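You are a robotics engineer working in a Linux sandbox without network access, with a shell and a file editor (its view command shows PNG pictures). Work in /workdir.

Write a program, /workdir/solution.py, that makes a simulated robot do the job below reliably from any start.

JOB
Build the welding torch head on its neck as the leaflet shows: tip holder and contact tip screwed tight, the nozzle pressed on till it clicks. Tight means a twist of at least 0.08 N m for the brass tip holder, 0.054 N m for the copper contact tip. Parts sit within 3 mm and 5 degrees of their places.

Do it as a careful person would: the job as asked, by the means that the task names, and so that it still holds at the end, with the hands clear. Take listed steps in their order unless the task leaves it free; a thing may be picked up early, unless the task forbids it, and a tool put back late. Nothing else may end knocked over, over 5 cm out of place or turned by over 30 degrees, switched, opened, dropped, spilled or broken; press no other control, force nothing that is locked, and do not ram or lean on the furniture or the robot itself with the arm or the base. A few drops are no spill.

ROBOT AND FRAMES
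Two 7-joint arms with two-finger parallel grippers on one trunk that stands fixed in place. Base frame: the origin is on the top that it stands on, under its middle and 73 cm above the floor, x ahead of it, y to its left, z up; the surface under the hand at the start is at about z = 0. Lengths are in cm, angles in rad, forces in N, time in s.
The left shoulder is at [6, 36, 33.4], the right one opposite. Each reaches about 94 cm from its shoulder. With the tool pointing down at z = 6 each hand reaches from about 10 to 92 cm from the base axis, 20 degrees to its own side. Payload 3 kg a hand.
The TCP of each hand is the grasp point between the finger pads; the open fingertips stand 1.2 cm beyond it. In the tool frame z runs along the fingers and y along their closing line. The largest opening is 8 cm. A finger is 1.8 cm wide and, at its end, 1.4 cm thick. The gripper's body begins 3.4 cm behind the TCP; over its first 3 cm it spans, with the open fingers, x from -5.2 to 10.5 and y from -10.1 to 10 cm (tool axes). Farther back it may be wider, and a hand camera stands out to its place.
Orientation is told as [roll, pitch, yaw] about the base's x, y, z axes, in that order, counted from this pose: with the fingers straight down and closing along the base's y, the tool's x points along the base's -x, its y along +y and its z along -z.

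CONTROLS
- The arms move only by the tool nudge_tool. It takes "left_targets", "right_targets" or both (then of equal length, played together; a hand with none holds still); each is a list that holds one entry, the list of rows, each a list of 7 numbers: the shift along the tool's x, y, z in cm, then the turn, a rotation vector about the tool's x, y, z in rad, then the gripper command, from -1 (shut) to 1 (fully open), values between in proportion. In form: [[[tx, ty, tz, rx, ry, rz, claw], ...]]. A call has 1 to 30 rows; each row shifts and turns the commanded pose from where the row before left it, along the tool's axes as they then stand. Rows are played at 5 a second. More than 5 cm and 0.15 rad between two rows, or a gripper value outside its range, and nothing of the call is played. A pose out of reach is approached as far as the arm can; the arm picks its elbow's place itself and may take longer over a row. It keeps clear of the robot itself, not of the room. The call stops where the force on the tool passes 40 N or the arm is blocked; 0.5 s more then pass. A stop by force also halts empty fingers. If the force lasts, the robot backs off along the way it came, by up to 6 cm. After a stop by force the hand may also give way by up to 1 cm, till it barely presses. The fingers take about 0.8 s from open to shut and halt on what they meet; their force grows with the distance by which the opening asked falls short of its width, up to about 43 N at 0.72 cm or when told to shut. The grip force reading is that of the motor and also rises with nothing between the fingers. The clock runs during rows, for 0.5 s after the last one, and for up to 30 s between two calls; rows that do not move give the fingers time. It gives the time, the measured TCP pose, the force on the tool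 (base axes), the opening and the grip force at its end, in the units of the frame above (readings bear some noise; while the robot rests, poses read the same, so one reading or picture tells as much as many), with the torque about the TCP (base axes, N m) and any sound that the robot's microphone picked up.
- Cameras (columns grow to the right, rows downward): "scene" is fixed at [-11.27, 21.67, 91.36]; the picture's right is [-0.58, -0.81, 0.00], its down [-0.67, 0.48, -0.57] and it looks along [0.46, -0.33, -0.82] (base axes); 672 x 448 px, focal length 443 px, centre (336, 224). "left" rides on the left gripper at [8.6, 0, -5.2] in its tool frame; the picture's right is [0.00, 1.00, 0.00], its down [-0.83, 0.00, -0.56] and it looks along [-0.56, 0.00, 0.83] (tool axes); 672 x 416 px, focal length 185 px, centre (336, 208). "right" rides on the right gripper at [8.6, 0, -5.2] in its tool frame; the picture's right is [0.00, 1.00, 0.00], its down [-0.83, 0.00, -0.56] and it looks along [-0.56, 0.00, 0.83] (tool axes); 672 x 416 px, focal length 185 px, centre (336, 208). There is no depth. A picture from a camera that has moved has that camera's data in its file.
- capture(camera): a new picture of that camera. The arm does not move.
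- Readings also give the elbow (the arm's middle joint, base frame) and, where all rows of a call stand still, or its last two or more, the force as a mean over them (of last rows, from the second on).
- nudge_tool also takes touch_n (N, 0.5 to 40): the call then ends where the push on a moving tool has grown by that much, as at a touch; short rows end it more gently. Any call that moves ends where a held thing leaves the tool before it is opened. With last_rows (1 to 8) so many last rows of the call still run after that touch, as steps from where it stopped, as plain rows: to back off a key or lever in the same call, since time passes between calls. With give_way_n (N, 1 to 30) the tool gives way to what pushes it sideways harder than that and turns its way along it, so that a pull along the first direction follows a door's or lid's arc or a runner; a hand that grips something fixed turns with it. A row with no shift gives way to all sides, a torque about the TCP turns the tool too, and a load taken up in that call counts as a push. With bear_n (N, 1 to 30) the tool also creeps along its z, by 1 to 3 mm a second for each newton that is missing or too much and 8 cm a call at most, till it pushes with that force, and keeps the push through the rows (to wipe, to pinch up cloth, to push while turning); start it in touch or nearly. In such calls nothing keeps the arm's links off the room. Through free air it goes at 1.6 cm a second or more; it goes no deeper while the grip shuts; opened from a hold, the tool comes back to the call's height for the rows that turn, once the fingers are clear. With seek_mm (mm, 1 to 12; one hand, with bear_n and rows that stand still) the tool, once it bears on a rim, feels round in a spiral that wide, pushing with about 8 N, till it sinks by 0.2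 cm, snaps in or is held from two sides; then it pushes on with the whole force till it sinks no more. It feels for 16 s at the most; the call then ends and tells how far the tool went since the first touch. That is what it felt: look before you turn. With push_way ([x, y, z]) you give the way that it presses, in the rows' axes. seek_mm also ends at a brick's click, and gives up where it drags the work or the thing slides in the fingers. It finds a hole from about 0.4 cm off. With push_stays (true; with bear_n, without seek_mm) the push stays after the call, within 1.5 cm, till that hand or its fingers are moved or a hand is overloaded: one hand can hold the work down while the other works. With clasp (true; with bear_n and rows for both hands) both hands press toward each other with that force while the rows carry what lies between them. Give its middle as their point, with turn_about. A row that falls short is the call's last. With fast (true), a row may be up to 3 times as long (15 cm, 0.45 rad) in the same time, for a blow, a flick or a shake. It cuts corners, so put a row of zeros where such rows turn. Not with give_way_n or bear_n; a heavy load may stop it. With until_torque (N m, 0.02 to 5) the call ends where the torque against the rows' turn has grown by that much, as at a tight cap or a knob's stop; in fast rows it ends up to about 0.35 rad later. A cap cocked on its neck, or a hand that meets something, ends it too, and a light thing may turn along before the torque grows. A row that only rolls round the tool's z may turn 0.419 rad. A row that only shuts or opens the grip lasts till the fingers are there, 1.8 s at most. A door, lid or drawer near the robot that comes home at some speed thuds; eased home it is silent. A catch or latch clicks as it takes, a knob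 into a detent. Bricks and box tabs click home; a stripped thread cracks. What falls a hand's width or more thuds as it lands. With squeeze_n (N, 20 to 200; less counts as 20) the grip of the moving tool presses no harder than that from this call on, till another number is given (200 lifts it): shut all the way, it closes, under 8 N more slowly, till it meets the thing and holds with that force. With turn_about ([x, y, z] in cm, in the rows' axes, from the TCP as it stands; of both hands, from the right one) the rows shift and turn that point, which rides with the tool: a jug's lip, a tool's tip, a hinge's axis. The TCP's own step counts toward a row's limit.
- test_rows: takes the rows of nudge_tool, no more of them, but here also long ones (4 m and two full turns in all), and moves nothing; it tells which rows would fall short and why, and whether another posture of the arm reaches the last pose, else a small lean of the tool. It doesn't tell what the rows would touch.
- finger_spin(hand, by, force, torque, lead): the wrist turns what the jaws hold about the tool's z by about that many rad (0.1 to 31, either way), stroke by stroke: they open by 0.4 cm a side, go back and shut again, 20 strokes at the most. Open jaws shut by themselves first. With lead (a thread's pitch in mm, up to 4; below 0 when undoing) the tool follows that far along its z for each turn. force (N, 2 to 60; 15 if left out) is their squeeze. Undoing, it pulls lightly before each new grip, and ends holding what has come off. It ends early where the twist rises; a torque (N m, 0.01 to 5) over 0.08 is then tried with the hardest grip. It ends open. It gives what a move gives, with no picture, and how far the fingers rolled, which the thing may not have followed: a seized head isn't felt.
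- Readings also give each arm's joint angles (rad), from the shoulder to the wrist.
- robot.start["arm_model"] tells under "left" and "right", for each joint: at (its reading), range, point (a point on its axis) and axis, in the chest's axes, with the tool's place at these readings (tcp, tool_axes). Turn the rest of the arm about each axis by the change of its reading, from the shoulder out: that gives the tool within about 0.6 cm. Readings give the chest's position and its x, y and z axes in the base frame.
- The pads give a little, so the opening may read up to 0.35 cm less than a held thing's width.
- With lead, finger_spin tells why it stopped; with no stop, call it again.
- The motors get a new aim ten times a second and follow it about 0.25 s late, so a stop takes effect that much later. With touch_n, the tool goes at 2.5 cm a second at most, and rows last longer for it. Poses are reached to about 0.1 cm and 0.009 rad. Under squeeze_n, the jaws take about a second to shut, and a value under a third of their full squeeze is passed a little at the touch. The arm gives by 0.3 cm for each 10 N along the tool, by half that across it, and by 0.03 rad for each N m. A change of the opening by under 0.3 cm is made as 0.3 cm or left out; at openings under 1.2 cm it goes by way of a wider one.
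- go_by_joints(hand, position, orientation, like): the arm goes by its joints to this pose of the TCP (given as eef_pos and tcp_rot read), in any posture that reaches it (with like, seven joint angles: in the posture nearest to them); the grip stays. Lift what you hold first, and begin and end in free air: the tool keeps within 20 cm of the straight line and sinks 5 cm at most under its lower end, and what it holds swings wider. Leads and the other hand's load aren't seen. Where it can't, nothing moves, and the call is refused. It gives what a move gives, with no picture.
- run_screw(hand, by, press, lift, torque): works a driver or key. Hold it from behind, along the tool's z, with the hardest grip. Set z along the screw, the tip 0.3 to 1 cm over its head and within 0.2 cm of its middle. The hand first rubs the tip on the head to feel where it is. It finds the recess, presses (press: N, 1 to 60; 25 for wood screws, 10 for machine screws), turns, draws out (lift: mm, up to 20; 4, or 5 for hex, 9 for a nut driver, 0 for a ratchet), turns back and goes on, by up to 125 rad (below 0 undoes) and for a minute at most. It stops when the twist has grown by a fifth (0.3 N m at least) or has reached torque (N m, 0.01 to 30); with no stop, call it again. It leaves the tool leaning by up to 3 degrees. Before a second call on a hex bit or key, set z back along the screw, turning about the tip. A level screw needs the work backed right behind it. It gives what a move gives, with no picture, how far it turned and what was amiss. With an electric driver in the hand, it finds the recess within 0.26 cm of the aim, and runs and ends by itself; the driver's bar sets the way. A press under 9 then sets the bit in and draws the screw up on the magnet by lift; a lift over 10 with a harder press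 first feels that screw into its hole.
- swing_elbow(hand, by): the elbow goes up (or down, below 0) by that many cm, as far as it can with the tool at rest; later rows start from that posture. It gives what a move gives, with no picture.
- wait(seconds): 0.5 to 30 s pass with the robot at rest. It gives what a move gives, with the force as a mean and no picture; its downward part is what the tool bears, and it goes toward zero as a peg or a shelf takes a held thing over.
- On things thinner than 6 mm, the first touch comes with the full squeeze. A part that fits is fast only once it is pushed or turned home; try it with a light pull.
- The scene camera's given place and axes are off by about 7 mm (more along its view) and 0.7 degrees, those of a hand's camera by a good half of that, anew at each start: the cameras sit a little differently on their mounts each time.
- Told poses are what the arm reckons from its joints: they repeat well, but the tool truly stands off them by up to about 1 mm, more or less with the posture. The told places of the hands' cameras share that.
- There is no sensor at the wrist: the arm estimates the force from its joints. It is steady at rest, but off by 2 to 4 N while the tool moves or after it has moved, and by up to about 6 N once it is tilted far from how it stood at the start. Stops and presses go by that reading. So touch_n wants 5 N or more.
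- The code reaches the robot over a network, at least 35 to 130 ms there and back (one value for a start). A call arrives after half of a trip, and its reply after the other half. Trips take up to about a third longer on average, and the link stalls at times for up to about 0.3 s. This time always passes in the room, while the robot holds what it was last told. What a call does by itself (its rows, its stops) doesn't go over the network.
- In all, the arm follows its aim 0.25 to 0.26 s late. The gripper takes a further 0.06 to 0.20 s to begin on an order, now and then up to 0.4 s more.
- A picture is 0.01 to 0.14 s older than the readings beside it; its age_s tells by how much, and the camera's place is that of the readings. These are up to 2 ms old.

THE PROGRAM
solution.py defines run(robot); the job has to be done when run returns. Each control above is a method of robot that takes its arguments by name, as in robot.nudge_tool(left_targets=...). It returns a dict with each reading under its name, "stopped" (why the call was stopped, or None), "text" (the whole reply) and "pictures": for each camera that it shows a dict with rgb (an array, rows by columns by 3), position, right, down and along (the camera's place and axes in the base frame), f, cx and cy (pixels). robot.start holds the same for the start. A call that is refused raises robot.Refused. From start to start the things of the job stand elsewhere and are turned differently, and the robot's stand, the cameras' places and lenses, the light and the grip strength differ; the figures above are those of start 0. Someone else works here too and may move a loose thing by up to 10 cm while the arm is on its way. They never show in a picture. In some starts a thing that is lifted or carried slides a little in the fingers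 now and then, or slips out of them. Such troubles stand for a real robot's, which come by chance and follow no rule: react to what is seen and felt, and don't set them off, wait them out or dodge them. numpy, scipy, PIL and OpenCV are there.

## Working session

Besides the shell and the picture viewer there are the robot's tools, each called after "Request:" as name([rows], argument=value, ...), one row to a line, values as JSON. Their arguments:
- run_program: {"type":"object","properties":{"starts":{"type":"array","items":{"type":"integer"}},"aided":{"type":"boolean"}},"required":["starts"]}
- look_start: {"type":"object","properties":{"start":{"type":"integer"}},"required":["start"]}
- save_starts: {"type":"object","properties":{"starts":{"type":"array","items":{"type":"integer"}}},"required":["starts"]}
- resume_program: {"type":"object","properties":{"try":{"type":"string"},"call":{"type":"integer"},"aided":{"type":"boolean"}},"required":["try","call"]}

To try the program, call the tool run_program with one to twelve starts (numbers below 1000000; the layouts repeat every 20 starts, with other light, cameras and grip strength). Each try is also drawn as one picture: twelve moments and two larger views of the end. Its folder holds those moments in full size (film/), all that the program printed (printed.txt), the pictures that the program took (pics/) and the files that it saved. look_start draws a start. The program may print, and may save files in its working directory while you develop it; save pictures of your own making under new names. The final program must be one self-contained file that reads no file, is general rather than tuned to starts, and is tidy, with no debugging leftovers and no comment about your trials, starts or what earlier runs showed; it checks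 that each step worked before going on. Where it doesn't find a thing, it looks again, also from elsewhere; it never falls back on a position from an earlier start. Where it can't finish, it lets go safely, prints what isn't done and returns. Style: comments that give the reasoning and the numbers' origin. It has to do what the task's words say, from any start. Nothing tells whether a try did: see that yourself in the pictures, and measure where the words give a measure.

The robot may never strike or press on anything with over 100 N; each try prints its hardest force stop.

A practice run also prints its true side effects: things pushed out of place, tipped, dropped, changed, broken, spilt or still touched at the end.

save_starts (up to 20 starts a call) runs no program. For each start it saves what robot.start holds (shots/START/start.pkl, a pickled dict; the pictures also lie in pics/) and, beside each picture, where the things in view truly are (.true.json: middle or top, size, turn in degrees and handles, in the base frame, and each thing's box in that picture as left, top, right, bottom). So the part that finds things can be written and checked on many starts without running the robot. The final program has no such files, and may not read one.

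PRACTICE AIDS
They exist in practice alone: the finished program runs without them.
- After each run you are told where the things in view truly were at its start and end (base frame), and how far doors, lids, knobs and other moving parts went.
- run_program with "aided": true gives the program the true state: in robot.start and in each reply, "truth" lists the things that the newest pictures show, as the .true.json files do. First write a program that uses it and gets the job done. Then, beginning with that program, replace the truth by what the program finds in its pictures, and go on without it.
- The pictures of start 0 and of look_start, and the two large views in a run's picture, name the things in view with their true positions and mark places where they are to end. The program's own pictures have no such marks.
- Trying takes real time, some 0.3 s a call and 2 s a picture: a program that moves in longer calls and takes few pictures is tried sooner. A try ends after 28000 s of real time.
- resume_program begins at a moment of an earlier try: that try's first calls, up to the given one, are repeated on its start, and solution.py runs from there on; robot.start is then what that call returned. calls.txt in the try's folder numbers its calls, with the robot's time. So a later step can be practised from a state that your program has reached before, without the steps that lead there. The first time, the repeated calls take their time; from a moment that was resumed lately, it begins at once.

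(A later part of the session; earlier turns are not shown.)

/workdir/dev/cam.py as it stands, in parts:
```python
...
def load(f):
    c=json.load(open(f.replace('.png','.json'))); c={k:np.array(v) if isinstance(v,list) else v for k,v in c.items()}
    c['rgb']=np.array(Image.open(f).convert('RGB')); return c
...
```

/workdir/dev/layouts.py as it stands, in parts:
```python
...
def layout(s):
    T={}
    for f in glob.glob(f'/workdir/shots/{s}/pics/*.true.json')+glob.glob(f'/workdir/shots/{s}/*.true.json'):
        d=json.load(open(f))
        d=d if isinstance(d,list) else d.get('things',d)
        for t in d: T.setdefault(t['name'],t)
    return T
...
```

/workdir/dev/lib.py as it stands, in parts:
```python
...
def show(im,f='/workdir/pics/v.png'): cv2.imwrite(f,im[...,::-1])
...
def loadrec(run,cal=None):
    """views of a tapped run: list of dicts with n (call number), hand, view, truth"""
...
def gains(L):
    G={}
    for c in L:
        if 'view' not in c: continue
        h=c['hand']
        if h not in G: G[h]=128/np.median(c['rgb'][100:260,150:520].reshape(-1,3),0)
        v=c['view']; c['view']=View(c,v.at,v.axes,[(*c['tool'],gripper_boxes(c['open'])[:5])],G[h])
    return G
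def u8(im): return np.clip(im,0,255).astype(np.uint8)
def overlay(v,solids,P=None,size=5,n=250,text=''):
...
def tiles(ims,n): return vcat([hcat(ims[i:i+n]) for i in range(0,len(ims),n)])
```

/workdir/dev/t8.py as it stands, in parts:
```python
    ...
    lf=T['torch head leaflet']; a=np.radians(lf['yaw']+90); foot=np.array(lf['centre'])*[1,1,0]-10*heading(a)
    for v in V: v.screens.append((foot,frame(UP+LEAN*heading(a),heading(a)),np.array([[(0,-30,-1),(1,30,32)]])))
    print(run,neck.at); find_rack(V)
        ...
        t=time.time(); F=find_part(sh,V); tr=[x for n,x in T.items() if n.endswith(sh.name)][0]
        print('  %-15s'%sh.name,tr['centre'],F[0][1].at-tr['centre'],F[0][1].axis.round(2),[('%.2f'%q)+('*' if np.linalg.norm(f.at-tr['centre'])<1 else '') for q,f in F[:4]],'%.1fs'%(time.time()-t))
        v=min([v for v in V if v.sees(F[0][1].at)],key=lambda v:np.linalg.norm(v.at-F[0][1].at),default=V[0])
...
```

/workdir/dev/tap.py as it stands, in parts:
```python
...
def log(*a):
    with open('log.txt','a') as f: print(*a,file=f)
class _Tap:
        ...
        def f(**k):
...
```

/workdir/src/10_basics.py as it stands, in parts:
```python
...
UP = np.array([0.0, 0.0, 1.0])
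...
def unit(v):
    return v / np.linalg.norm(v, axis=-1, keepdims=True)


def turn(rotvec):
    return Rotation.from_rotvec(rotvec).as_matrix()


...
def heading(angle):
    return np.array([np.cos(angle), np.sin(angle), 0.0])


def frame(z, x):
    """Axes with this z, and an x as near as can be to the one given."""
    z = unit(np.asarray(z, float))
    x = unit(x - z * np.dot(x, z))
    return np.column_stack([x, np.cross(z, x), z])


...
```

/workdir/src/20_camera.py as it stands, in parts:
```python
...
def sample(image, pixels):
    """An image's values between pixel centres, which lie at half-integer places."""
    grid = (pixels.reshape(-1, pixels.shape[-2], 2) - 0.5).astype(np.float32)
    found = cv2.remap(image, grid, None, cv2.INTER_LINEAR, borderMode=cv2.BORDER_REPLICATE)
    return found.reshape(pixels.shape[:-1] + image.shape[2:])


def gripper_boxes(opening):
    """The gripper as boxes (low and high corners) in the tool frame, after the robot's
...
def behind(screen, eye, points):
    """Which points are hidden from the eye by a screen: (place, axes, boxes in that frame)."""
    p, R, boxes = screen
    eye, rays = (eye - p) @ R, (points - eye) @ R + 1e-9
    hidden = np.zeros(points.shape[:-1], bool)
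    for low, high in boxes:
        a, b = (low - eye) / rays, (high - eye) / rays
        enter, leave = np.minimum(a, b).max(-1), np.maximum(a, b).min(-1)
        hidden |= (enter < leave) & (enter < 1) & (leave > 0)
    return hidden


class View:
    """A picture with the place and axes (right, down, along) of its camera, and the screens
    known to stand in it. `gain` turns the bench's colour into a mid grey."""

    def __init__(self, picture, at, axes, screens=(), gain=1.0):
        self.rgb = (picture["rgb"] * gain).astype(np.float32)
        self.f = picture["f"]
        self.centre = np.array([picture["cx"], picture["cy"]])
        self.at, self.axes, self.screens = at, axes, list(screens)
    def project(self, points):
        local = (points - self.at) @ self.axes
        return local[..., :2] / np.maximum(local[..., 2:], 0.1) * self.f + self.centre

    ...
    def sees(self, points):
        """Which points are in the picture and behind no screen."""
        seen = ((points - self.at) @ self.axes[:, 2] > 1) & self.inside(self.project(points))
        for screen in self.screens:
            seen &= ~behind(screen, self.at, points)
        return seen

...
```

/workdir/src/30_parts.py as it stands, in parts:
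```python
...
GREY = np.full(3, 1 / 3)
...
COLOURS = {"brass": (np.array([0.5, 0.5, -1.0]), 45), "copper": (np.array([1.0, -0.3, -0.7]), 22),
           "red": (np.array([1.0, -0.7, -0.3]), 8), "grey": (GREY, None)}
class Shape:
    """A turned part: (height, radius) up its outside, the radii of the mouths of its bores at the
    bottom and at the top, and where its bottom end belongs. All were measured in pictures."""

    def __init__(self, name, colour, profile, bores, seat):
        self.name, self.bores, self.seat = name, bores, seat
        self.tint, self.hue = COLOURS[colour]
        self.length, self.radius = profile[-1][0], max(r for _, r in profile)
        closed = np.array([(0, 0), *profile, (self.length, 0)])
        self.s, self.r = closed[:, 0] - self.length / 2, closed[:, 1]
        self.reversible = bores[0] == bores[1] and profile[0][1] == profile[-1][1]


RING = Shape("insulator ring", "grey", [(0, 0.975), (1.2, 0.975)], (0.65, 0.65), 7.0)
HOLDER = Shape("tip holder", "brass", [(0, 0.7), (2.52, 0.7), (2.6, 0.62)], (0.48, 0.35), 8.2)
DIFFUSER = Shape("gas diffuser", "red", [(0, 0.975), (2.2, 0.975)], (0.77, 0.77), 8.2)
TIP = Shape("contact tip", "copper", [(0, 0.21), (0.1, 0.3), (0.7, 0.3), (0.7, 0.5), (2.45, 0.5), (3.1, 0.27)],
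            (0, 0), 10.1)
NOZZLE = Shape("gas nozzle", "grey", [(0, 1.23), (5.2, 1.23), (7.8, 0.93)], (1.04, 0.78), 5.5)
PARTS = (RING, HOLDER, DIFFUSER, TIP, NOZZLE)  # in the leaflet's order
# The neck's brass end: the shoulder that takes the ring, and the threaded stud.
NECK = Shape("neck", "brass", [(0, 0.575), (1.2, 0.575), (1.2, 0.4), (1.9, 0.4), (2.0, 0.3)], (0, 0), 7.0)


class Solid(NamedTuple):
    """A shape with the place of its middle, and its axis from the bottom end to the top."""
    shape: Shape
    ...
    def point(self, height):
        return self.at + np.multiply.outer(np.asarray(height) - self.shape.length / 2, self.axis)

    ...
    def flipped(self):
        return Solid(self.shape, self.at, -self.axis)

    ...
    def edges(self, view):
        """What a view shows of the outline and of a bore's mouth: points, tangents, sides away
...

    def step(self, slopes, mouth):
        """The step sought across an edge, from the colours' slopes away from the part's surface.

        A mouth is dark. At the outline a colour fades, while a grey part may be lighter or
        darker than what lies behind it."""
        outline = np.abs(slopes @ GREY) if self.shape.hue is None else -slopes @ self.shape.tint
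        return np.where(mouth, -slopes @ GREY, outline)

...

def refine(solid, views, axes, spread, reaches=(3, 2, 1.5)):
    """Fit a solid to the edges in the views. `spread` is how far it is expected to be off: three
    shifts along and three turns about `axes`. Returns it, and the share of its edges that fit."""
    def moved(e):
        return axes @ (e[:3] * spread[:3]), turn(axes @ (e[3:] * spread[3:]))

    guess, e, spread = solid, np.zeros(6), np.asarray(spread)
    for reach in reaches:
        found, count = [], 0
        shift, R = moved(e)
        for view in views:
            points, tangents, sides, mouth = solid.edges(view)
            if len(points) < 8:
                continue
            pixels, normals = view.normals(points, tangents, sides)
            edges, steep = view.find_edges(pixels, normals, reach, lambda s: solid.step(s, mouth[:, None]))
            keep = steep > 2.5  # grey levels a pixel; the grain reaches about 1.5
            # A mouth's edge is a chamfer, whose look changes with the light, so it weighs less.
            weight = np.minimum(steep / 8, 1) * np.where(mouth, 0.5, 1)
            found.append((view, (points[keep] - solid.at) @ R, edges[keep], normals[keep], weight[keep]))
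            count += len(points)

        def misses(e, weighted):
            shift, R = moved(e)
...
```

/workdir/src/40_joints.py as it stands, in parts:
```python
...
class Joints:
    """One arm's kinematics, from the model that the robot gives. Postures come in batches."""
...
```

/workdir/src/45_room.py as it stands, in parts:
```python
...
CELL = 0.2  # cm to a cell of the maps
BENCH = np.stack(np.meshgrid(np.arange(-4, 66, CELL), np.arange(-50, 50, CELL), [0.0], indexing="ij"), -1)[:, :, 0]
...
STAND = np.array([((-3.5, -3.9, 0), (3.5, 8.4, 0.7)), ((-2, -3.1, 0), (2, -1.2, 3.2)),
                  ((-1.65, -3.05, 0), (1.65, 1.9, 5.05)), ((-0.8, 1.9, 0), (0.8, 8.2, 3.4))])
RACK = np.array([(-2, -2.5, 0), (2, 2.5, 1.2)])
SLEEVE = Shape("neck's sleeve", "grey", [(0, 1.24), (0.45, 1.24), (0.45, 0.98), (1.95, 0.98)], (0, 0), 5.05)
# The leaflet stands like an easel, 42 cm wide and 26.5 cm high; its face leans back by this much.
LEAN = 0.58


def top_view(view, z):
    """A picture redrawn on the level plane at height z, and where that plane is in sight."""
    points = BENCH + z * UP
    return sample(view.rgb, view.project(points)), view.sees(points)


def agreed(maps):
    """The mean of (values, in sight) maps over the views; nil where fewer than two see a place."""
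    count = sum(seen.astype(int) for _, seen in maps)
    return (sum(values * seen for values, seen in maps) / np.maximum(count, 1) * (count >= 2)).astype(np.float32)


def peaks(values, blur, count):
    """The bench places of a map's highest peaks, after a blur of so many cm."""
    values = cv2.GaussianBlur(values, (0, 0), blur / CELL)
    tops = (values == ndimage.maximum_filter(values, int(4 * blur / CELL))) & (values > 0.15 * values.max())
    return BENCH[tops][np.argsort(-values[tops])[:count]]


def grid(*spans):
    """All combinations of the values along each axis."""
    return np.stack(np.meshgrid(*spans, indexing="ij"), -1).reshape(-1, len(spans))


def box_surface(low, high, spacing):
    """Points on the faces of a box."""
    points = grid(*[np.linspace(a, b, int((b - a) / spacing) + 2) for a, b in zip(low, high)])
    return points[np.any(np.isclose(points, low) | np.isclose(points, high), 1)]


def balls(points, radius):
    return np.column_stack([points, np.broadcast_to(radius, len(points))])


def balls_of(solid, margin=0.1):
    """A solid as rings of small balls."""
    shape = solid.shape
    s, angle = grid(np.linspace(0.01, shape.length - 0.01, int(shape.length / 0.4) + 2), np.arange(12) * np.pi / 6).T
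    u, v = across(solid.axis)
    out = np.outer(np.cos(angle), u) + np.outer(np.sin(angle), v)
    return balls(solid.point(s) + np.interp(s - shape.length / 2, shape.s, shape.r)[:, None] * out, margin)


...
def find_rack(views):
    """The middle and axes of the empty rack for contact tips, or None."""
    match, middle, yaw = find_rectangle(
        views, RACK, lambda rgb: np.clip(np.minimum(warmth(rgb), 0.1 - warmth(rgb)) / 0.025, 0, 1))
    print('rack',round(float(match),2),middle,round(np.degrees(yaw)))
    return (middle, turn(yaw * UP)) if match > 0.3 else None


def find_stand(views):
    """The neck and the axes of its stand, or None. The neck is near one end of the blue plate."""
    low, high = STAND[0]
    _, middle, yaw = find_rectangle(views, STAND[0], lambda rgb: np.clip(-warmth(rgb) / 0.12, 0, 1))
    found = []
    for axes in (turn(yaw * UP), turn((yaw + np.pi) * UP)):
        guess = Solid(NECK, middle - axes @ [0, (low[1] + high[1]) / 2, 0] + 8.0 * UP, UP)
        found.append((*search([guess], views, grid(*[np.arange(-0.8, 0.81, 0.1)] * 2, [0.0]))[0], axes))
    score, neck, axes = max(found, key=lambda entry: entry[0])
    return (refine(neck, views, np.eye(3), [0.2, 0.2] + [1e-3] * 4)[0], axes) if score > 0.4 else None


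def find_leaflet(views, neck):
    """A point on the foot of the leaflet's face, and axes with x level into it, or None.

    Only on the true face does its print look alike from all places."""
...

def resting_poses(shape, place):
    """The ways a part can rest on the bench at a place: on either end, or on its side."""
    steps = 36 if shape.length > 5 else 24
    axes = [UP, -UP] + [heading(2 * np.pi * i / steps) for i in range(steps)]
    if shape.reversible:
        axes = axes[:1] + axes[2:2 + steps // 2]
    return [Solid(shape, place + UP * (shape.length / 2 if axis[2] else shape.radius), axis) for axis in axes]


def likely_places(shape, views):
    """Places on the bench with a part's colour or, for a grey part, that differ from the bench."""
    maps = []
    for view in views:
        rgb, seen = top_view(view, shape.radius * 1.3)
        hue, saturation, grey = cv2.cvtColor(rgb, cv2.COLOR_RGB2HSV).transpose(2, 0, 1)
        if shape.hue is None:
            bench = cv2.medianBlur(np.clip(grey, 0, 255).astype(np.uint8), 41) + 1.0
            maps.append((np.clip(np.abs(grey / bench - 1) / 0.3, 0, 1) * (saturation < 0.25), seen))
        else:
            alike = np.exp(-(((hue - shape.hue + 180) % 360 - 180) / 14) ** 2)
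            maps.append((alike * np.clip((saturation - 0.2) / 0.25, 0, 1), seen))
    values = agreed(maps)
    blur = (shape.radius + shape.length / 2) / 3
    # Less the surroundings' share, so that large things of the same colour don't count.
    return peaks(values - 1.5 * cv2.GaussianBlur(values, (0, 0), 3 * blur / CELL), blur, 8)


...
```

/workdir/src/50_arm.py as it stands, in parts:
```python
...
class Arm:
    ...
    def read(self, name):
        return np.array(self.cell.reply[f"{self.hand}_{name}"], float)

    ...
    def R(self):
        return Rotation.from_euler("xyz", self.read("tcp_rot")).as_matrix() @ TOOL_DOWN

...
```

```bash
cd /workdir; python - <<'E'
s=open('src/20_camera.py').read()
a=s.index('    p, R, boxes = screen'); b=s.index('class View')
s=s[:a]+'''    p, R, boxes = screen
    rays = R.T @ (points - eye).reshape(-1, 3).T + 1e-9
    low, high = np.moveaxis(boxes - (eye - p) @ R, 1, 0)[..., None] / rays
    enter, leave = np.minimum(low, high).max(1), np.maximum(low, high).min(1)
    return np.any((enter < leave) & (enter < 1) & (leave > 0), 0).reshape(points.shape[:-1])


'''+s[b:]
open('src/20_camera.py','w').write(s)
s=open('src/30_parts.py').read()
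a=s.index('    def step(self'); b=s.index('def refine(')
s=s[:a]+'''    def colour_share(self, views):
        """How much the side turned to the cameras has the part's colour, from 0 to 1."""
        shares = [0.0]
        for view in views:
            front = unit(np.cross(self.axis, np.cross(view.at - self.at, self.axis)))
            points = self.point(np.linspace(0.25, 0.75, 9) * self.shape.length) + 0.9 * self.shape.radius * front
            shares.append(np.mean(self.shape.coloured(sample(view.rgb, view.project(points[None]))) * view.sees(points)))
        return np.mean(np.sort(shares)[-2:]) if len(views) > 1 else shares[-1]


def search(guesses, views, shifts=np.zeros((1, 3)), blur=1.0):
    """Try each guess at each shift. Returns (score, solid) for each guess, the best first.

    The score is the mean cosine between the picture's gradient and the edge's normal, so it
    hardly depends on the light; gradients no steeper than the grain count for little."""
    shape = guesses[0].shape
    scores, counts = np.zeros((len(guesses), len(shifts))), np.zeros((len(guesses), 1))
    for view in views:
        smooth = cv2.GaussianBlur(np.float32(view.rgb @ shape.mixes), (0, 0), blur)
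        slopes = [cv2.Sobel(smooth, cv2.CV_32F, *d, ksize=1) / 2 for d in ((1, 0), (0, 1))]
        for k, guess in enumerate(guesses):
            points, tangents, sides, mouth = guess.edges(view)
            if len(points) < 8:
                continue
            pixels, normals = view.normals(points, tangents, sides)
            pixels = pixels + (view.project(guess.at + shifts) - view.project(guess.at))[:, None]
            (gx, gy), (nx, ny) = (sample(slope, pixels) for slope in slopes), np.float32(normals.T[..., None])
            over, along = shape.step(gx * nx + gy * ny, mouth), shape.step(gx * ny - gy * nx, mouth)
            scores[k] += np.sum(over / np.sqrt(over ** 2 + along ** 2 + 16 / blur), 1)
            counts[k] += len(points)
    scores /= counts + 15  # so that a few edge points can't score high by chance
    found = [(row.max(), guess._replace(at=guess.at + shifts[row.argmax()])) for row, guess in zip(scores, guesses)]
    return sorted(found, key=lambda pair: -pair[0])


'''+s[b:]
s=s.replace("lambda s: solid.step(s, mouth[:, None]))","\n                                           lambda s: solid.shape.step(s @ solid.shape.mixes, mouth[:, None]))").replace("reach, \n","reach,\n")
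s=s.replace('''        self.tint, self.hue = COLOURS[colour]
''','''        tint, self.hue = COLOURS[colour]
        self.mixes = np.column_stack([tint, GREY])
''')
s=s.replace('''profile[0][1] == profile[-1][1]

''','''profile[0][1] == profile[-1][1]

    def step(self, slopes, mouth):
        """The step sought across an edge, from the two mixes' slopes away from the surface.

        A mouth is dark. At the outline a colour fades, while a grey part may be lighter or
        darker than what lies behind it."""
        return np.where(mouth, -slopes[..., 1], np.abs(slopes[..., 1]) if self.hue is None else -slopes[..., 0])

    def coloured(self, rgb):
        """How much each pixel has the part's hue, or has none if the part is grey."""
        hue, saturation, _ = cv2.cvtColor(rgb, cv2.COLOR_RGB2HSV).transpose(2, 0, 1)
        vivid = np.clip((saturation - 0.2) / 0.2, 0, 1)
        return 1 - vivid if self.hue is None else vivid * np.exp(-(((hue - self.hue + 180) % 360 - 180) / 13) ** 2)

''')
open('src/30_parts.py','w').write(s)
s=open('src/45_room.py').read()
a=s.index("        hue, saturation, grey = cv2"); b=s.index("    values = agreed(maps)")
s=s[:a]+'''        alike = shape.coloured(rgb)
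        if shape.hue is None:
            grey = np.clip(rgb.mean(2), 1, 255)
            alike *= np.clip(np.abs(grey / cv2.medianBlur(grey.astype(np.uint8), 41) - 1) / 0.3, 0, 1)
        maps.append((alike, seen))
'''+s[b:]
a=s.index("    found = []\n    for place in likely")
s=s[:a]+'''    found = []
    for place in likely_places(shape, views):
        seeing = sorted((view for view in views if view.sees(place + UP)), key=lambda view: np.linalg.norm(view.at - place))
        span = np.linspace(-1, 1, 15) * (0.3 * shape.length + 0.3)
        ranked = search(resting_poses(shape, place), seeing[:3], grid(span, span, [0.2]), blur=1.5)
        fitted = [refine(solid, seeing, np.eye(3), [0.3, 0.3, 0.3, 0.1, 0.1, 0.15])[0] for _, solid in ranked[:3]]
        score, solid = search(fitted, seeing)[0]
        if sum(view.sees(solid.point([0, shape.length]) + 0.5 * UP).all() for view in seeing) >= 2:
            found.append((score * (0.5 + 0.5 * solid.colour_share(seeing)), solid))
    return sorted(found, key=lambda pair: -pair[0])
'''
s=s.replace("blur, 8)","blur, 6)")
open('src/45_room.py','w').write(s)
s=open('dev/t8.py').read()
s=s.replace("(0,-30,-1),(1,30,32)","(-.5,-30,-1),(1,30,32)").replace("for q,f in F[:4]]","for q,f in F[:3]],'c%.2f'%F[0][1].colour_share(V)")
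open('dev/t8.py','w').write(s)
E
python dev/t8.py 024_start{75,62,60} > /tmp/a.txt & python dev/t8.py 024_start{66,72,77}; wait; cat /tmp/a.txt
```

```text
024_start66 [31.901 -2.949  8.   ]
rack 0.76 [20.8 -9.4  0. ] 0
  insulator ring  [18.1, -2.2, 0.6] [-0.271 -0.19   0.076] [ 0.05 -0.01  1.  ] ['0.73*', '0.64', '0.62'] c1.00 3.4s
  tip holder      [24.9, 7.8, 0.7] [-0.273 -0.068  0.094] [-0.35 -0.93  0.12] ['0.81*', '0.67', '0.53'] c0.94 4.3s
  gas diffuser    [27.9, -10.0, 1.1] [-0.302 -0.06   0.099] [ 0.02 -0.01  1.  ] ['0.88*', '0.36', '0.34'] c0.99 2.5s
  contact tip     [24.3, 2.1, 0.5] [-0.274  0.035 -0.036] [-0.75 -0.66 -0.02] ['0.84*', '0.44', '0.30'] c0.99 3.6s
  gas nozzle      [14.2, 7.3, 1.2] [ 0.59  -0.652  0.202] [-0.57 -0.82  0.04] ['0.78*', '0.70', '0.61'] c1.00 4.6s
024_start72 [31.901 -2.977  8.   ]
rack 0.78 [21.  -9.4  0. ] 0
  insulator ring  [37.2, 12.8, 0.6] [-0.117 -0.001  0.107] [-0.1  -0.09  0.99] ['0.85*', '0.59', '0.58'] c1.00 4.1s
  tip holder      [23.7, 6.5, 0.7] [-0.157  0.031  0.003] [ 0.77  0.64 -0.08] ['0.81*', '0.67', '0.46'] c0.94 3.1s
  gas diffuser    [32.3, -10.4, 1.1] [-0.108 -0.034  0.081] [-0.02  0.02  1.  ] ['0.86*', '0.38', '0.30'] c1.00 2.4s
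  contact tip     [35.4, -3.2, 1.2] [-11.813 -35.051   1.212] [-0.1   0.06 -0.99] ['0.55', '0.45', '0.34'] c0.95 3.5s
  gas nozzle      [20.9, 0.0, 1.2] [  5.198 -43.632  -0.228] [-1.    0.07  0.07] ['0.69', '0.57', '0.57'] c1.00 6.4s
024_start77 [36.856  7.022  8.   ]
rack 0.84 [25.8  0.6  0. ] 0
  insulator ring  [22.0, 6.4, 0.6] [-0.33   0.001  0.078] [ 0.05 -0.02  1.  ] ['0.71*', '0.62', '0.58'] c1.00 4.2s
  tip holder      [27.8, 24.8, 0.7] [-0.128  0.024  0.017] [ 1.   -0.03 -0.09] ['0.82*', '0.72', '0.65'] c0.91 3.7s
  gas diffuser    [43.9, -1.4, 1.1] [-0.162  0.067  0.028] [-0.01  0.01  1.  ] ['0.90*', '0.34', '0.33'] c0.99 2.1s
  contact tip     [27.5, 8.9, 0.5] [-0.179 -0.039  0.066] [-0.51  0.86 -0.09] ['0.85*', '0.50', '0.48'] c0.98 4.0s
  gas nozzle      [16.0, -8.3, 1.2] [ 14.999 -25.031   0.035] [-1.    0.01 -0.  ] ['0.74', '0.72*', '0.60'] c1.00 4.9s
024_start75 [37.068 -7.964  8.   ]
rack 0.68 [ 26.2 -14.4   0. ] 0
  insulator ring  [23.2, 10.5, 0.6] [ 0.125  0.05  -0.114] [-0.01 -0.05  1.  ] ['0.77*', '0.67', '0.49'] c1.00 3.1s
  tip holder      [25.4, -8.3, 0.7] [ 0.066  0.075 -0.072] [-0.28 -0.96 -0.02] ['0.83*', '0.59', '0.47'] c0.93 5.0s
  gas diffuser    [41.9, 8.8, 1.1] [0.089 0.087 0.036] [-0.03 -0.02  1.  ] ['0.88*', '0.38', '0.25'] c0.98 2.4s
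  contact tip     [20.4, -9.1, 0.5] [-0.057  0.027 -0.009] [0.6  0.8  0.06] ['0.83*', '0.59', '0.46'] c0.94 3.9s
  gas nozzle      [45.2, -13.7, 1.2] [ 0.181 -0.183  0.119] [-0.88 -0.47  0.  ] ['0.68*', '0.66', '0.58'] c1.00 4.8s
024_start62 [36.975 -8.062  8.   ]
rack 0.83 [ 26.  -14.4   0. ] 0
  insulator ring  [30.5, 1.2, 0.6] [ 0.051 -0.052  0.166] [-0.    0.03  1.  ] ['0.84*', '0.48', '0.47'] c1.00 3.1s
  tip holder      [41.3, 8.7, 0.7] [ 0.007 -0.053  0.025] [0.99 0.14 0.07] ['0.81*', '0.58', '0.46'] c0.92 4.6s
  gas diffuser    [42.2, -4.6, 1.1] [ 0.019 -0.073  0.04 ] [0.02 0.04 1.  ] ['0.86*', '0.36', '0.27'] c1.00 2.5s
  contact tip     [36.4, 4.9, 0.5] [-0.035 -0.045 -0.056] [-0.84  0.52  0.14] ['0.83*', '0.48', '0.47'] c0.98 3.8s
  gas nozzle      [23.5, 2.0, 1.2] [ 0.155 -0.041  0.227] [ 0.    1.   -0.01] ['0.74*', '0.65', '0.52'] c1.00 5.2s
024_start60 [37.003 -7.959  8.   ]
rack 0.7 [ 26.  -14.4   0. ] 0
  insulator ring  [27.8, 2.9, 0.6] [-0.091  0.02   0.09 ] [-0.    0.02  1.  ] ['0.74*', '0.49', '0.49'] c1.00 2.6s
  tip holder      [34.9, -13.9, 0.7] [-0.023  0.054  0.012] [0.31 0.94 0.12] ['0.78*', '0.57', '0.44'] c0.91 4.0s
  gas diffuser    [12.9, -3.3, 1.1] [-0.066 -0.044  0.282] [0.1  0.03 0.99] ['0.85*', '0.35', '0.27'] c1.00 2.2s
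  contact tip     [39.4, -22.5, 0.5] [-0.049  0.054  0.078] [ 0.96  0.27 -0.01] ['0.79*', '0.47', '0.43'] c0.94 3.6s
  gas nozzle      [28.4, -23.5, 1.2] [ 25.172 -18.747   0.225] [-0.04 -1.   -0.04] ['0.65', '0.56', '0.55'] c1.00 4.5s
```

```bash
cd /workdir; cat > dev/t9.py <<'E'
exec(open('/workdir/dev/lib.py').read())
ims=[]
for run in sys.argv[1:]:
    L,E=loadrec(run); gains(L); V=[L[i]['view'] for i in ((2,3,4,7,8,9) if run[:3]=='024' else (2,3,6,7))]
    T=[top_view(v,1.3) for v in V]
    ims.append(u8(np.dstack([agreed([(r[...,c],s) for r,s in T]) for c in range(3)])))
    M=[];P=[]
    for rgb,seen in T:
        g=np.log(np.clip(rgb.mean(2),10,255)); d=np.abs(g-cv2.GaussianBlur(g,(0,0),4))
        M.append((np.clip(d/.12,0,1)*NOZZLE.coloured(rgb),seen))
    for v in V:
        rgb,seen=top_view(v,.5)
        P.append(((NOZZLE.coloured(rgb)<.7)|(rgb.mean(2)<64),seen))
    ims.append(u8(np.dstack([agreed(M)*255]*3)))
    ims.append(u8(np.dstack([agreed(P)*255]*3)))
show(tiles([cv2.resize(i,None,fx=.88,fy=.88) for i in ims],3))
E
python dev/t9.py 024_start{72,60,77}
```

```text
(no output)
```

View /workdir/pics/v.png

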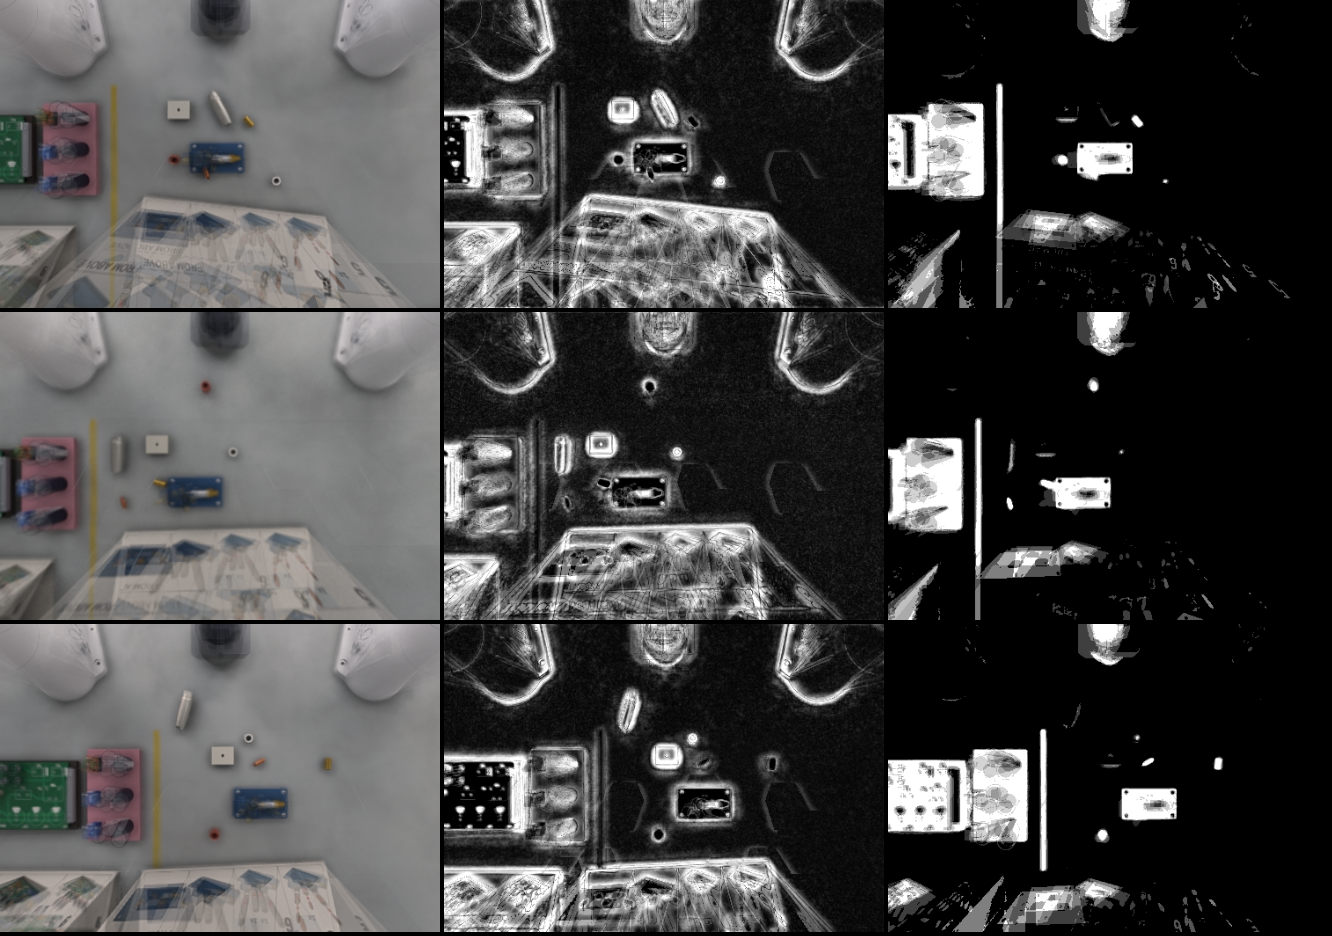

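```bash
cd /workdir; python - <<'E'
s=open('src/45_room.py').read()
s=s.replace("    print('rack',round(float(match),2),middle,round(np.degrees(yaw)))\n","").replace("match > 0.3 else","match > 0.45 else")
a=s.index('def resting_poses')
s=s[:a]+'''def find_clutter(views, known):
    """The map's cells under other work: broad dark or coloured patches that are not `known`."""
    odd = agreed([((RING.coloured(rgb) < 0.7) | (rgb.mean(2) < 64), seen)
                  for rgb, seen in (top_view(view, 0.5) for view in views)])
    disc = cv2.getStructuringElement(cv2.MORPH_ELLIPSE, (21, 21))  # wider than any part or tape
    broad = cv2.morphologyEx(np.uint8((odd > 0.45) & ~known), cv2.MORPH_OPEN, disc)
    return ndimage.binary_fill_holes(cv2.morphologyEx(broad, cv2.MORPH_CLOSE, disc))


def resting_poses(shape, place):
    """The ways a part can rest on the bench at a place: on either end, or on its side."""
    steps = 36 if shape.length > 5 else 24
    axes = [UP, -UP] + [heading(2 * np.pi * i / steps) for i in range(steps)]
    if shape.reversible:
        axes = axes[:1] + axes[2:2 + steps // 2]
    return [Solid(shape, place + UP * (shape.length / 2 if axis[2] else shape.radius), axis) for axis in axes]


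def likely_places(shape, views, allowed):
    """Places with a part's colour or, for a grey part, with contrast on the plain bench."""
    maps = []
    for view in views:
        rgb, seen = top_view(view, shape.radius + 0.3)
        alike = shape.coloured(rgb)
        if shape.hue is None:
            grey = np.log(np.clip(rgb.mean(2), 10, 255))
            alike *= np.clip(np.abs(grey - cv2.GaussianBlur(grey, (0, 0), 4)) / 0.12 - 0.2, 0, 1)
        maps.append((alike, seen))
    values = agreed(maps)
    blur = (shape.radius + shape.length / 2) / 3
    # Less the surroundings' share, so that large things of the same colour don't count.
    return peaks((values - cv2.GaussianBlur(values, (0, 0), 3 * blur / CELL)) * allowed, blur, 6)


def find_part(shape, views, allowed):
    """Where a part may lie, as (score, solid). The true part scores 0.7 to 0.9."""
    found = []
    for place in likely_places(shape, views, allowed):
        seeing = sorted((view for view in views if view.sees(place + UP)),
                        key=lambda view: np.linalg.norm(view.at - place))
        span = np.linspace(-1, 1, 15) * (0.3 * shape.length + 0.3)
        ranked = search(resting_poses(shape, place), seeing[:3], grid(span, span, [0.0, 0.7]), blur=1.5)
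        fitted = [refine(solid, seeing, np.eye(3), [0.3, 0.3, 0.3, 0.1, 0.1, 0.15])[0] for _, solid in ranked[:3]]
        score, solid = search(fitted, seeing)[0]
        if sum(view.sees(solid.point([0, shape.length]) + 0.5 * UP).all() for view in seeing) >= 2:
            found.append((score * (0.5 + 0.5 * solid.colour_share(seeing)), solid))
    return found


class Room:
    """What the hands must keep clear of, as small balls, and what blocks the cameras' sight."""

    def __init__(self):
        self.neck = None
        self.loose = {}  # where each part that is still to be fitted was last seen
        self.built = []  # the parts on the neck

    def survey(self, views, shoulders):
        """Find the things that stay; false if the neck or the leaflet doesn't show."""
        stand = find_stand(views)
        leaflet = stand and find_leaflet(views, stand[0])
        if not leaflet:
            return False
        (self.neck, axes), (foot, facing) = stand, leaflet
        base = np.r_[self.neck.at[:2], 0]
        # The neighbours' leaflets stand in a row with this one, so the board is taken as endless.
        board = frame(facing @ [LEAN, 0, 1], facing[:, 0])
        self.stand, self.board = (base, axes), (foot, board, np.array([[(-0.5, -70, -1), (1, 70, 31)]]))
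        ahead = (BENCH - foot) @ facing[:, 0] < -0.5
        on_stand = np.all(np.abs(((BENCH - base) @ axes - STAND[0].mean(0))[..., :2]) < [5, 8], -1)
        clutter = find_clutter(views, on_stand | ~ahead)
        self.open_bench = ahead & ~ndimage.binary_dilation(clutter, iterations=5)
        for shoulder in shoulders:  # the arms' feet
            self.open_bench &= np.linalg.norm((BENCH - shoulder + [2, 0, 0])[..., :2], axis=-1) > 13
        cells = BENCH[::5, ::5][clutter[::5, ::5]]
        # The radii are margins for how well each was found. Other work stands up to 7 cm high.
        things = [balls(base + box_surface(*box, 0.4) @ axes.T, 0.05) for box in STAND]
        things += [balls_of(self.on_neck(SLEEVE)), balls_of(self.on_neck(NECK)),
                   balls(foot + grid([0.0], np.arange(-45, 45.0), np.arange(0, 32.0)) @ board.T, 0.7)]
        things += [balls(cells + z * UP, 0.7) for z in (1, 3, 5, 7)]
        rack = find_rack(views)
        if rack:
            things.append(balls(rack[0] + box_surface(*RACK, 0.6) @ rack[1].T, 0.3))
        self.fixed = np.vstack(things)
        return True

    def on_neck(self, shape, neck=None):
        """A shape at its seat."""
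        return Solid(shape, np.r_[(neck or self.neck).at[:2], shape.seat + shape.length / 2], UP)

    @property
    def top(self):
        return max(shape.seat + shape.length for shape in [NECK] + self.built)

    def screens(self):
        if not self.neck:
            return []
        column = [(-0.7, -0.7, 0), (0.7, 0.7, max(shape.seat + shape.length for shape in [SLEEVE] + self.built))]
        return [(*self.stand, np.r_[STAND[1:], [column]]), self.board]

    def obstacles(self, near, but=None):
        """The balls within a hand's size of a place, less those of one part."""
        solids = [self.on_neck(shape) for shape in self.built] + list(self.loose.values())
        found = np.vstack([self.fixed] + [balls_of(solid, 0.15) for solid in solids if solid.shape is not but])
        return found[np.linalg.norm(found[:, :3] - near, axis=1) < 32]

    def clearance(self, p, R, opening, held=None):
        """How far a hand at this pose, with what it holds, is from touching anything."""
        boxes = gripper_boxes(opening)
        if held:
            half = np.abs(held.axis) * held.shape.length / 2 + held.shape.radius
            boxes = np.r_[boxes, [(held.at - half, held.at + half)]]
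        if not self.neck:  # till the survey, all that is known is that the leaflets stand far out
            return min(WALL - extent(p, R, boxes)[1][0], p[2] - (27 if p[0] > 40 else 15))
        return clearance(p, R, boxes, self.obstacles(p, held and held.shape))
'''
s=s.replace('''def balls_of(solid''','''def extent(p, R, boxes):
    """The lowest and the highest coordinates of a hand's boxes in the base frame."""
    middles, halves = p + boxes.mean(1) @ R.T, (boxes[:, 1] - boxes[:, 0]) / 2 @ np.abs(R.T)
    return (middles - halves).min(0), (middles + halves).max(0)


def clearance(p, R, boxes, obstacles):
    """How far a hand's boxes are from the balls, the wall and, fingers apart, the bench."""
    local = R.T @ (obstacles[:, :3] - p).T
    gaps = np.maximum(np.maximum(boxes[:, 0, :, None] - local, local - boxes[:, 1, :, None]), 0)
    nearest = np.min(np.sqrt(np.sum(gaps ** 2, 1).min(0)) - obstacles[:, 3], initial=99)
    low, high = extent(p, R, boxes[2:9])
    return min(nearest, low[2] - 0.3, WALL - high[0])


def balls_of(solid''')
s=s.replace("LEAN = 0.58\n","LEAN = 0.58\nWALL = 66.0  # the hands stay short of this; the wall behind the bench is some 70 cm ahead\n")
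open('src/45_room.py','w').write(s)
E
cat > src/55_grasps.py <<'E'


# ---------------------------------------------------------------- choosing a grasp

class Grasp(NamedTuple):
    """A pose and an opening for the fingers, and what it is good for: "fit" (the part can go
    straight onto the neck), "pass" (to the other hand), "shift" (to a free place on the bench),
    "topple" (the part stands on its head) or "rake" (one finger draws it out of a corner)."""
    purpose: str
    p: np.ndarray
    R: np.ndarray
    opening: float
    cost: float


FINGER_GAP = 0.13  # under the fingertips, which reach 1.2 cm beyond the TCP and are 1.8 cm wide
RAKE_WAY = 7.0


def standing(solid):
    return abs(solid.axis[2]) > 0.85


def grasps_from_above(solid):
    shape, upright = solid.shape, solid.axis[2] > 0
    height = shape.top_grip if upright else shape.length - shape.top_grip
    for yaw in np.radians(np.arange(0, 360, 15)):
        yield Grasp("fit" if upright else "topple", solid.point(height),
                    frame(-solid.axis * np.sign(solid.axis[2]), -heading(yaw)), 2 * shape.radius + 1.4, 0.0)


def side_grasp(solid, purpose, height, opening, skew=0.0, pitch=0.0, cost=0.0):
    """Over the point that far up a lying part. Without skew, the camera is at its bottom end."""
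    over = unit(UP - solid.axis * solid.axis[2])
    R = turn(skew * over) @ frame(-over, -solid.axis) @ turn([0, pitch, 0])
    reach = 1.2 * np.cos(pitch) + 0.9 * abs(np.sin(pitch))
    p = solid.point(height) + over * max(reach + FINGER_GAP - solid.shape.radius, 0)
    sunk = FINGER_GAP - extent(p, R, gripper_boxes(opening)[:2])[0][2]
    return Grasp(purpose, p + UP * max(sunk, 0), R, opening, cost)


def passing_grasps(solid):
    for lying in (solid, solid.flipped())[:1 + solid.shape.reversible]:
        for spare, cost in ((1.6, 0.0), (1.0, 0.5)):
            yield side_grasp(lying, "pass", solid.shape.low_grip, 2 * solid.shape.radius + spare, cost=cost)


def shifting_grasps(solid):
    """Any hold on a lying part. One that is askew turns the part as the fingers close."""
    length, width = solid.shape.length, 2 * solid.shape.radius
    for pitch, flip in grid(np.radians([0, -10, 10, -20, 20, 30, 40]), [0, np.pi]):
        for share, skew in grid([0.5, 0.3, 0.7, 0.15, 0.85], np.radians([0, -12, 12, -24, 24])):
            yield side_grasp(solid, "shift", share * length, width + 1.0 + 2.2 * abs(skew), skew + flip, pitch,
                             abs(pitch) + 2 * abs(skew) + 2 * abs(share - 0.5))
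        if length < 4:  # end to end
            yield side_grasp(solid, "shift", length / 2, length + 1.0, np.pi / 2 + flip, pitch, abs(pitch) + 0.7)


def raking_grasps(solid):
    """Wide open, with one finger just behind the part; the hand then moves the other one's way."""
    for pitch, skew in grid(np.radians([0, -10, 10, 20]), np.radians(np.arange(0, 360, 10))):
        behind_part = solid.shape.radius + solid.shape.length / 2 * abs(np.sin(skew)) + 0.3
        for share, side in grid([0.5, 0.75, 0.25], [-1, 1]):
            grasp = side_grasp(solid, "rake", share * solid.shape.length, 8.0, skew, pitch,
                               abs(pitch) + abs(np.sin(skew)) + 2 * abs(share - 0.5))
            yield grasp._replace(p=grasp.p + side * (4 - behind_part) * grasp.R[:, 1])


def rake_way(solid, grasp):
    along = unit(grasp.R[:, 1] * [1, 1, 0])
    return RAKE_WAY * along * np.sign((grasp.p - solid.at) @ along)


def clear_grasps(solid, room):
    """Grasps at which the hand touches nothing else: the most useful kind first, and within a
    kind the easiest and roomiest."""
    obstacles = room.obstacles(solid.at, solid.shape)
    for kind in [grasps_from_above] if standing(solid) else [passing_grasps, shifting_grasps, raking_grasps]:
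        rated = []
        for grasp in kind(solid):
            way = np.linspace(0, rake_way(solid, grasp), 8) if grasp.purpose == "rake" else np.zeros((1, 3))
            gap = 1.5
            for step in way:
                gap = min(gap, clearance(grasp.p + step, grasp.R, gripper_boxes(grasp.opening), obstacles))
                if gap < 0.05:
                    break
            else:
                rated.append(grasp._replace(cost=grasp.cost - gap))
        yield from sorted(rated, key=lambda grasp: grasp.cost)
E
python - <<'E'
s=open('/workdir/src/30_parts.py').read()
s=s.replace('''    def __init__(self, name, colour, profile, bores, seat):
        self.name, self.bores, self.seat = name, bores, seat
''','''    def __init__(self, name, colour, profile, bores, seat, grips=(None, None)):
        self.name, self.bores, self.seat = name, bores, seat
        self.low_grip, self.top_grip = grips
''')
s=s.replace('''bottom and at the top, and where its bottom end belongs. All were measured in pictures."""''','''bottom and at the top, and where its bottom end belongs. All were measured in pictures.
    `grips` are the TCP's heights up the part for a hand across its lower half and for one from above."""''')
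s=s.replace("(0.65, 0.65), 7.0)","(0.65, 0.65), 7.0, (-0.3, 1.35))").replace("(0.48, 0.35), 8.2)","(0.48, 0.35), 8.2, (0.38, 2.6))").replace("(0.77, 0.77), 8.2)","(0.77, 0.77), 8.2, (0.2, 2.0))").replace("(0, 0), 10.1)","(0, 0), 10.1, (0.62, 2.9))").replace("(1.04, 0.78), 5.5)","(1.04, 0.78), 5.5, (2.0, 4.9))")
open('/workdir/src/30_parts.py','w').write(s)
E
cat > dev/t8.py <<'E'
exec(open('/workdir/dev/lib.py').read())
import time
sys.path.insert(0,'dev'); from layouts import layout
ims=[]
for run in sys.argv[1:]:
    L,E=loadrec(run); gains(L); V=[L[i]['view'] for i in ((2,3,4,7,8,9) if run[:3]=='024' else (2,3,6,7))]
    s=int(run.split('start')[1]); T=layout(s%20)
    for c in L:
        for t in c['truth']: T[t['name']]=t
    st=pickle.load(open(f'runs/{run}/rec.pkl','rb'))[0]; J=[Joints(st,h) for h in('left','right')]
    room=Room(); ok=room.survey(V,[j.shoulder for j in J]); print(run,ok)
    if not ok: continue
    for v in V: v.screens+=room.screens()
    for sh in PARTS:
        t=time.time(); F=sorted(find_part(sh,V,room.open_bench),key=lambda f:-f[0]); tr=[x for n,x in T.items() if n.endswith(sh.name)][0]
        print('  %-15s'%sh.name,tr['centre'],(F[0][1].at-tr['centre']).round(1),F[0][1].axis.round(2),' '.join(('%.2f'%q)+('*' if np.linalg.norm(f.at-tr['centre'])<1 else '') for q,f in F[:3]),'%.0fs'%(time.time()-t))
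        room.loose[sh]=F[0][1]
    pickle.dump((room.__dict__|{'neck':room.neck.at,'loose':{k.name:(v.at,v.axis) for k,v in room.loose.items()}}),open(f'/tmp/room_{s}.pkl','wb'))
E
python dev/t8.py 024_start{75,60,72} 023_start{45,49,50} > /tmp/a.txt & python dev/t8.py 024_start{66,62,77} 023_start{52,43,59}; wait; cat /tmp/a.txt
```

```text
024_start66 True
  insulator ring  [18.1, -2.2, 0.6] [-0.3 -0.2  0. ] [ 0.06 -0.01  1.  ] 0.73* 0.63 0.59 3s
  tip holder      [24.9, 7.8, 0.7] [-0.3 -0.1  0.1] [ 0.33  0.94 -0.11] 0.82* 0.67 0.52 4s
  gas diffuser    [27.9, -10.0, 1.1] [-0.3 -0.1  0.2] [ 0.04 -0.02  1.  ] 0.86* 0.34 2s
  contact tip     [24.3, 2.1, 0.5] [-0.3  0.  -0. ] [-0.75 -0.66 -0.01] 0.84* 0.44 0.29 5s
  gas nozzle      [14.2, 7.3, 1.2] [ 0.6 -0.6  0.2] [-0.58 -0.82  0.03] 0.78* 0.74 0.69 7s
024_start62 True
  insulator ring  [30.5, 1.2, 0.6] [ 0.1 -0.1  0.2] [-0.02  0.04  1.  ] 0.84* 0.60 0.60 4s
  tip holder      [41.3, 8.7, 0.7] [ 0.  -0.1  0. ] [0.99 0.14 0.06] 0.81* 0.56 0.48 4s
  gas diffuser    [42.2, -4.6, 1.1] [ 0.  -0.1  0.1] [0.01 0.03 1.  ] 0.86* 0.39 2s
  contact tip     [36.4, 4.9, 0.5] [-0.  -0.  -0.1] [-0.84  0.53  0.16] 0.83* 0.47 0.38 5s
  gas nozzle      [23.5, 2.0, 1.2] [ 0.2 -0.   0.2] [-0.    1.   -0.04] 0.74* 0.68 0.61 8s
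024_start77 True
  insulator ring  [22.0, 6.4, 0.6] [-0.1  0.2  1. ] [-0.37  0.92  0.09] 0.70* 0.64 0.59 3s
  tip holder      [27.8, 24.8, 0.7] [-0.1  0.  -0. ] [-1.    0.07  0.03] 0.82* 0.69 0.63 6s
  gas diffuser    [43.9, -1.4, 1.1] [-0.2  0.1  0. ] [-0.02  0.01  1.  ] 0.90* 0.35 2s
  contact tip     [27.5, 8.9, 0.5] [-0.2 -0.   0.1] [-0.5   0.86 -0.09] 0.85* 0.49 0.43 3s
  gas nozzle      [16.0, -8.3, 1.2] [ 15. -25.   0.] [-1.   -0.   -0.01] 0.74 0.72* 0.71 7s
023_start52 True
  insulator ring  [37.2, 12.8, 0.6] [-0.  -0.1 -0. ] [-0.04 -0.01  1.  ] 0.79* 0.59 0.56 3s
  tip holder      [23.7, 6.5, 0.7] [-0.1  0.1 -0.1] [-0.8  -0.59 -0.09] 0.83* 0.64 0.50 4s
  gas diffuser    [32.3, -10.4, 1.1] [-0.   0.   0.1] [-0.    0.02  1.  ] 0.85* 0.38 2s
  contact tip     [35.4, -3.2, 1.2] [-12.    9.6  -0.5] [0.76 0.64 0.15] 0.45 0.40 3s
  gas nozzle      [20.9, 0.0, 1.2] [ 0.4 -0.9  0.2] [-0.88 -0.47 -0.03] 0.67 0.62 0.61 6s
023_start43 False
023_start59 False
024_start75 True
  insulator ring  [23.2, 10.5, 0.6] [0.2 0.1 0.1] [ 0.91  0.41 -0.05] 0.66* 0.62 0.54 4s
  tip holder      [25.4, -8.3, 0.7] [ 0.1  0.1 -0.1] [-0.29 -0.95 -0.04] 0.83* 0.58 0.46 7s
  gas diffuser    [41.9, 8.8, 1.1] [0.1 0.1 0. ] [-0.03 -0.02  1.  ] 0.88* 0.39 0.25 3s
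  contact tip     [20.4, -9.1, 0.5] [-0.   0.1  0. ] [-0.6  -0.8  -0.06] 0.83* 0.46 0.46 4s
  gas nozzle      [45.2, -13.7, 1.2] [ -6.3 -34.8  -0.2] [ 1.   -0.   -0.02] 0.73 0.70* 0.61 7s
024_start60 True
  insulator ring  [27.8, 2.9, 0.6] [-0.1  0.1  0. ] [-0.    0.04  1.  ] 0.73* 0.62 0.60 3s
  tip holder      [34.9, -13.9, 0.7] [-0.   0.1  0. ] [-0.32 -0.94 -0.11] 0.77* 0.57 0.43 5s
  gas diffuser    [12.9, -3.3, 1.1] [-0.  -0.   0.4] [0.11 0.02 0.99] 0.85* 0.35 2s
  contact tip     [39.4, -22.5, 0.5] [-0.1  0.1  0.1] [ 0.97  0.24 -0.06] 0.79* 0.47 0.38 3s
  gas nozzle      [28.4, -23.5, 1.2] [-0.  -0.4 -0.4] [1.   0.04 0.05] 0.65* 0.64 0.60 5s
024_start72 True
  insulator ring  [37.2, 12.8, 0.6] [-0.1 -0.  -0.1] [-0.11 -0.05  0.99] 0.82* 0.63 0.63 5s
  tip holder      [23.7, 6.5, 0.7] [-0.2  0.   0.2] [-0.77 -0.64  0.03] 0.81* 0.64 0.47 5s
  gas diffuser    [32.3, -10.4, 1.1] [-0.1 -0.   0.1] [-0.02  0.02  1.  ] 0.86* 0.35 2s
  contact tip     [35.4, -3.2, 1.2] [-0.3 -0.   0. ] [ 0.95  0.31 -0.08] 0.80* 0.43 0.32 4s
  gas nozzle      [20.9, 0.0, 1.2] [ 0.4 -0.8 -0.1] [-0.86 -0.5   0.07] 0.69* 0.62 0.58 6s
023_start45 True
  insulator ring  [18.1, 2.1, 0.6] [ 0.1  0.  -0.1] [0.   0.01 1.  ] 0.71* 0.66 0.60 3s
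  tip holder      [24.6, 20.3, 0.7] [ 0.  0. -0.] [-0.48  0.88  0.01] 0.84* 0.74 0.60 4s
  gas diffuser    [31.3, 34.5, 1.1] [-0.   0.2  0. ] [ 0.04 -0.06  1.  ] 0.89* 0.38 2s
  contact tip     [29.6, 16.7, 0.5] [0. 0. 0.] [-0.99  0.11  0.09] 0.82* 0.48 0.47 3s
  gas nozzle      [18.6, 10.3, 1.2] [ 0.1  0.1 -0. ] [-0.    1.    0.07] 0.79* 0.69 0.46 7s
023_start49 True
  insulator ring  [37.8, -5.6, 0.6] [ 0.1 -0.1  0.1] [-0.07 -0.02  1.  ] 0.70* 0.58 0.55 2s
  tip holder      [35.6, -15.8, 0.7] [ 0.  -0.   0.1] [ 0.97  0.21 -0.13] 0.73* 0.59 0.46 4s
  gas diffuser    [30.3, -15.3, 1.1] [-0.  -0.1  0. ] [0.05 0.07 1.  ] 0.84* 0.36 1s
  contact tip     [27.7, -11.1, 0.9] [-0.  0.  0.] [-0.97  0.07 -0.25] 0.81* 0.44 0.35 2s
  gas nozzle      [22.6, 0.0, 1.2] [  3.8 -48.6  -0.2] [-1.    0.05  0.02] 0.65 0.65* 0.48 5s
023_start50 False
```

```bash
cd /workdir; cat > dev/t10.py <<'E'
exec(open('/workdir/dev/lib.py').read())
ims=[]
for s,name,sh in ((66,'gas nozzle',NOZZLE),(72,'gas nozzle',NOZZLE),(60,'gas nozzle',NOZZLE),(77,'insulator ring',RING),(75,'insulator ring',RING)):
    L,E=loadrec(f'024_start{s}'); gains(L); V=[L[i]['view'] for i in (2,3,4,7,8,9)]
    so=Solid(sh,*pickle.load(open(f'/tmp/room_{s}.pkl','rb'))['loose'][sh.name])
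    for v in V: ims.append(overlay(v,[so],size=11 if sh is NOZZLE else 6,n=210) if v.sees(so.at) else np.zeros((210,210,3),np.uint8))
show(tiles(ims,6))
E
python dev/t10.py
```

```text
(no output)
```

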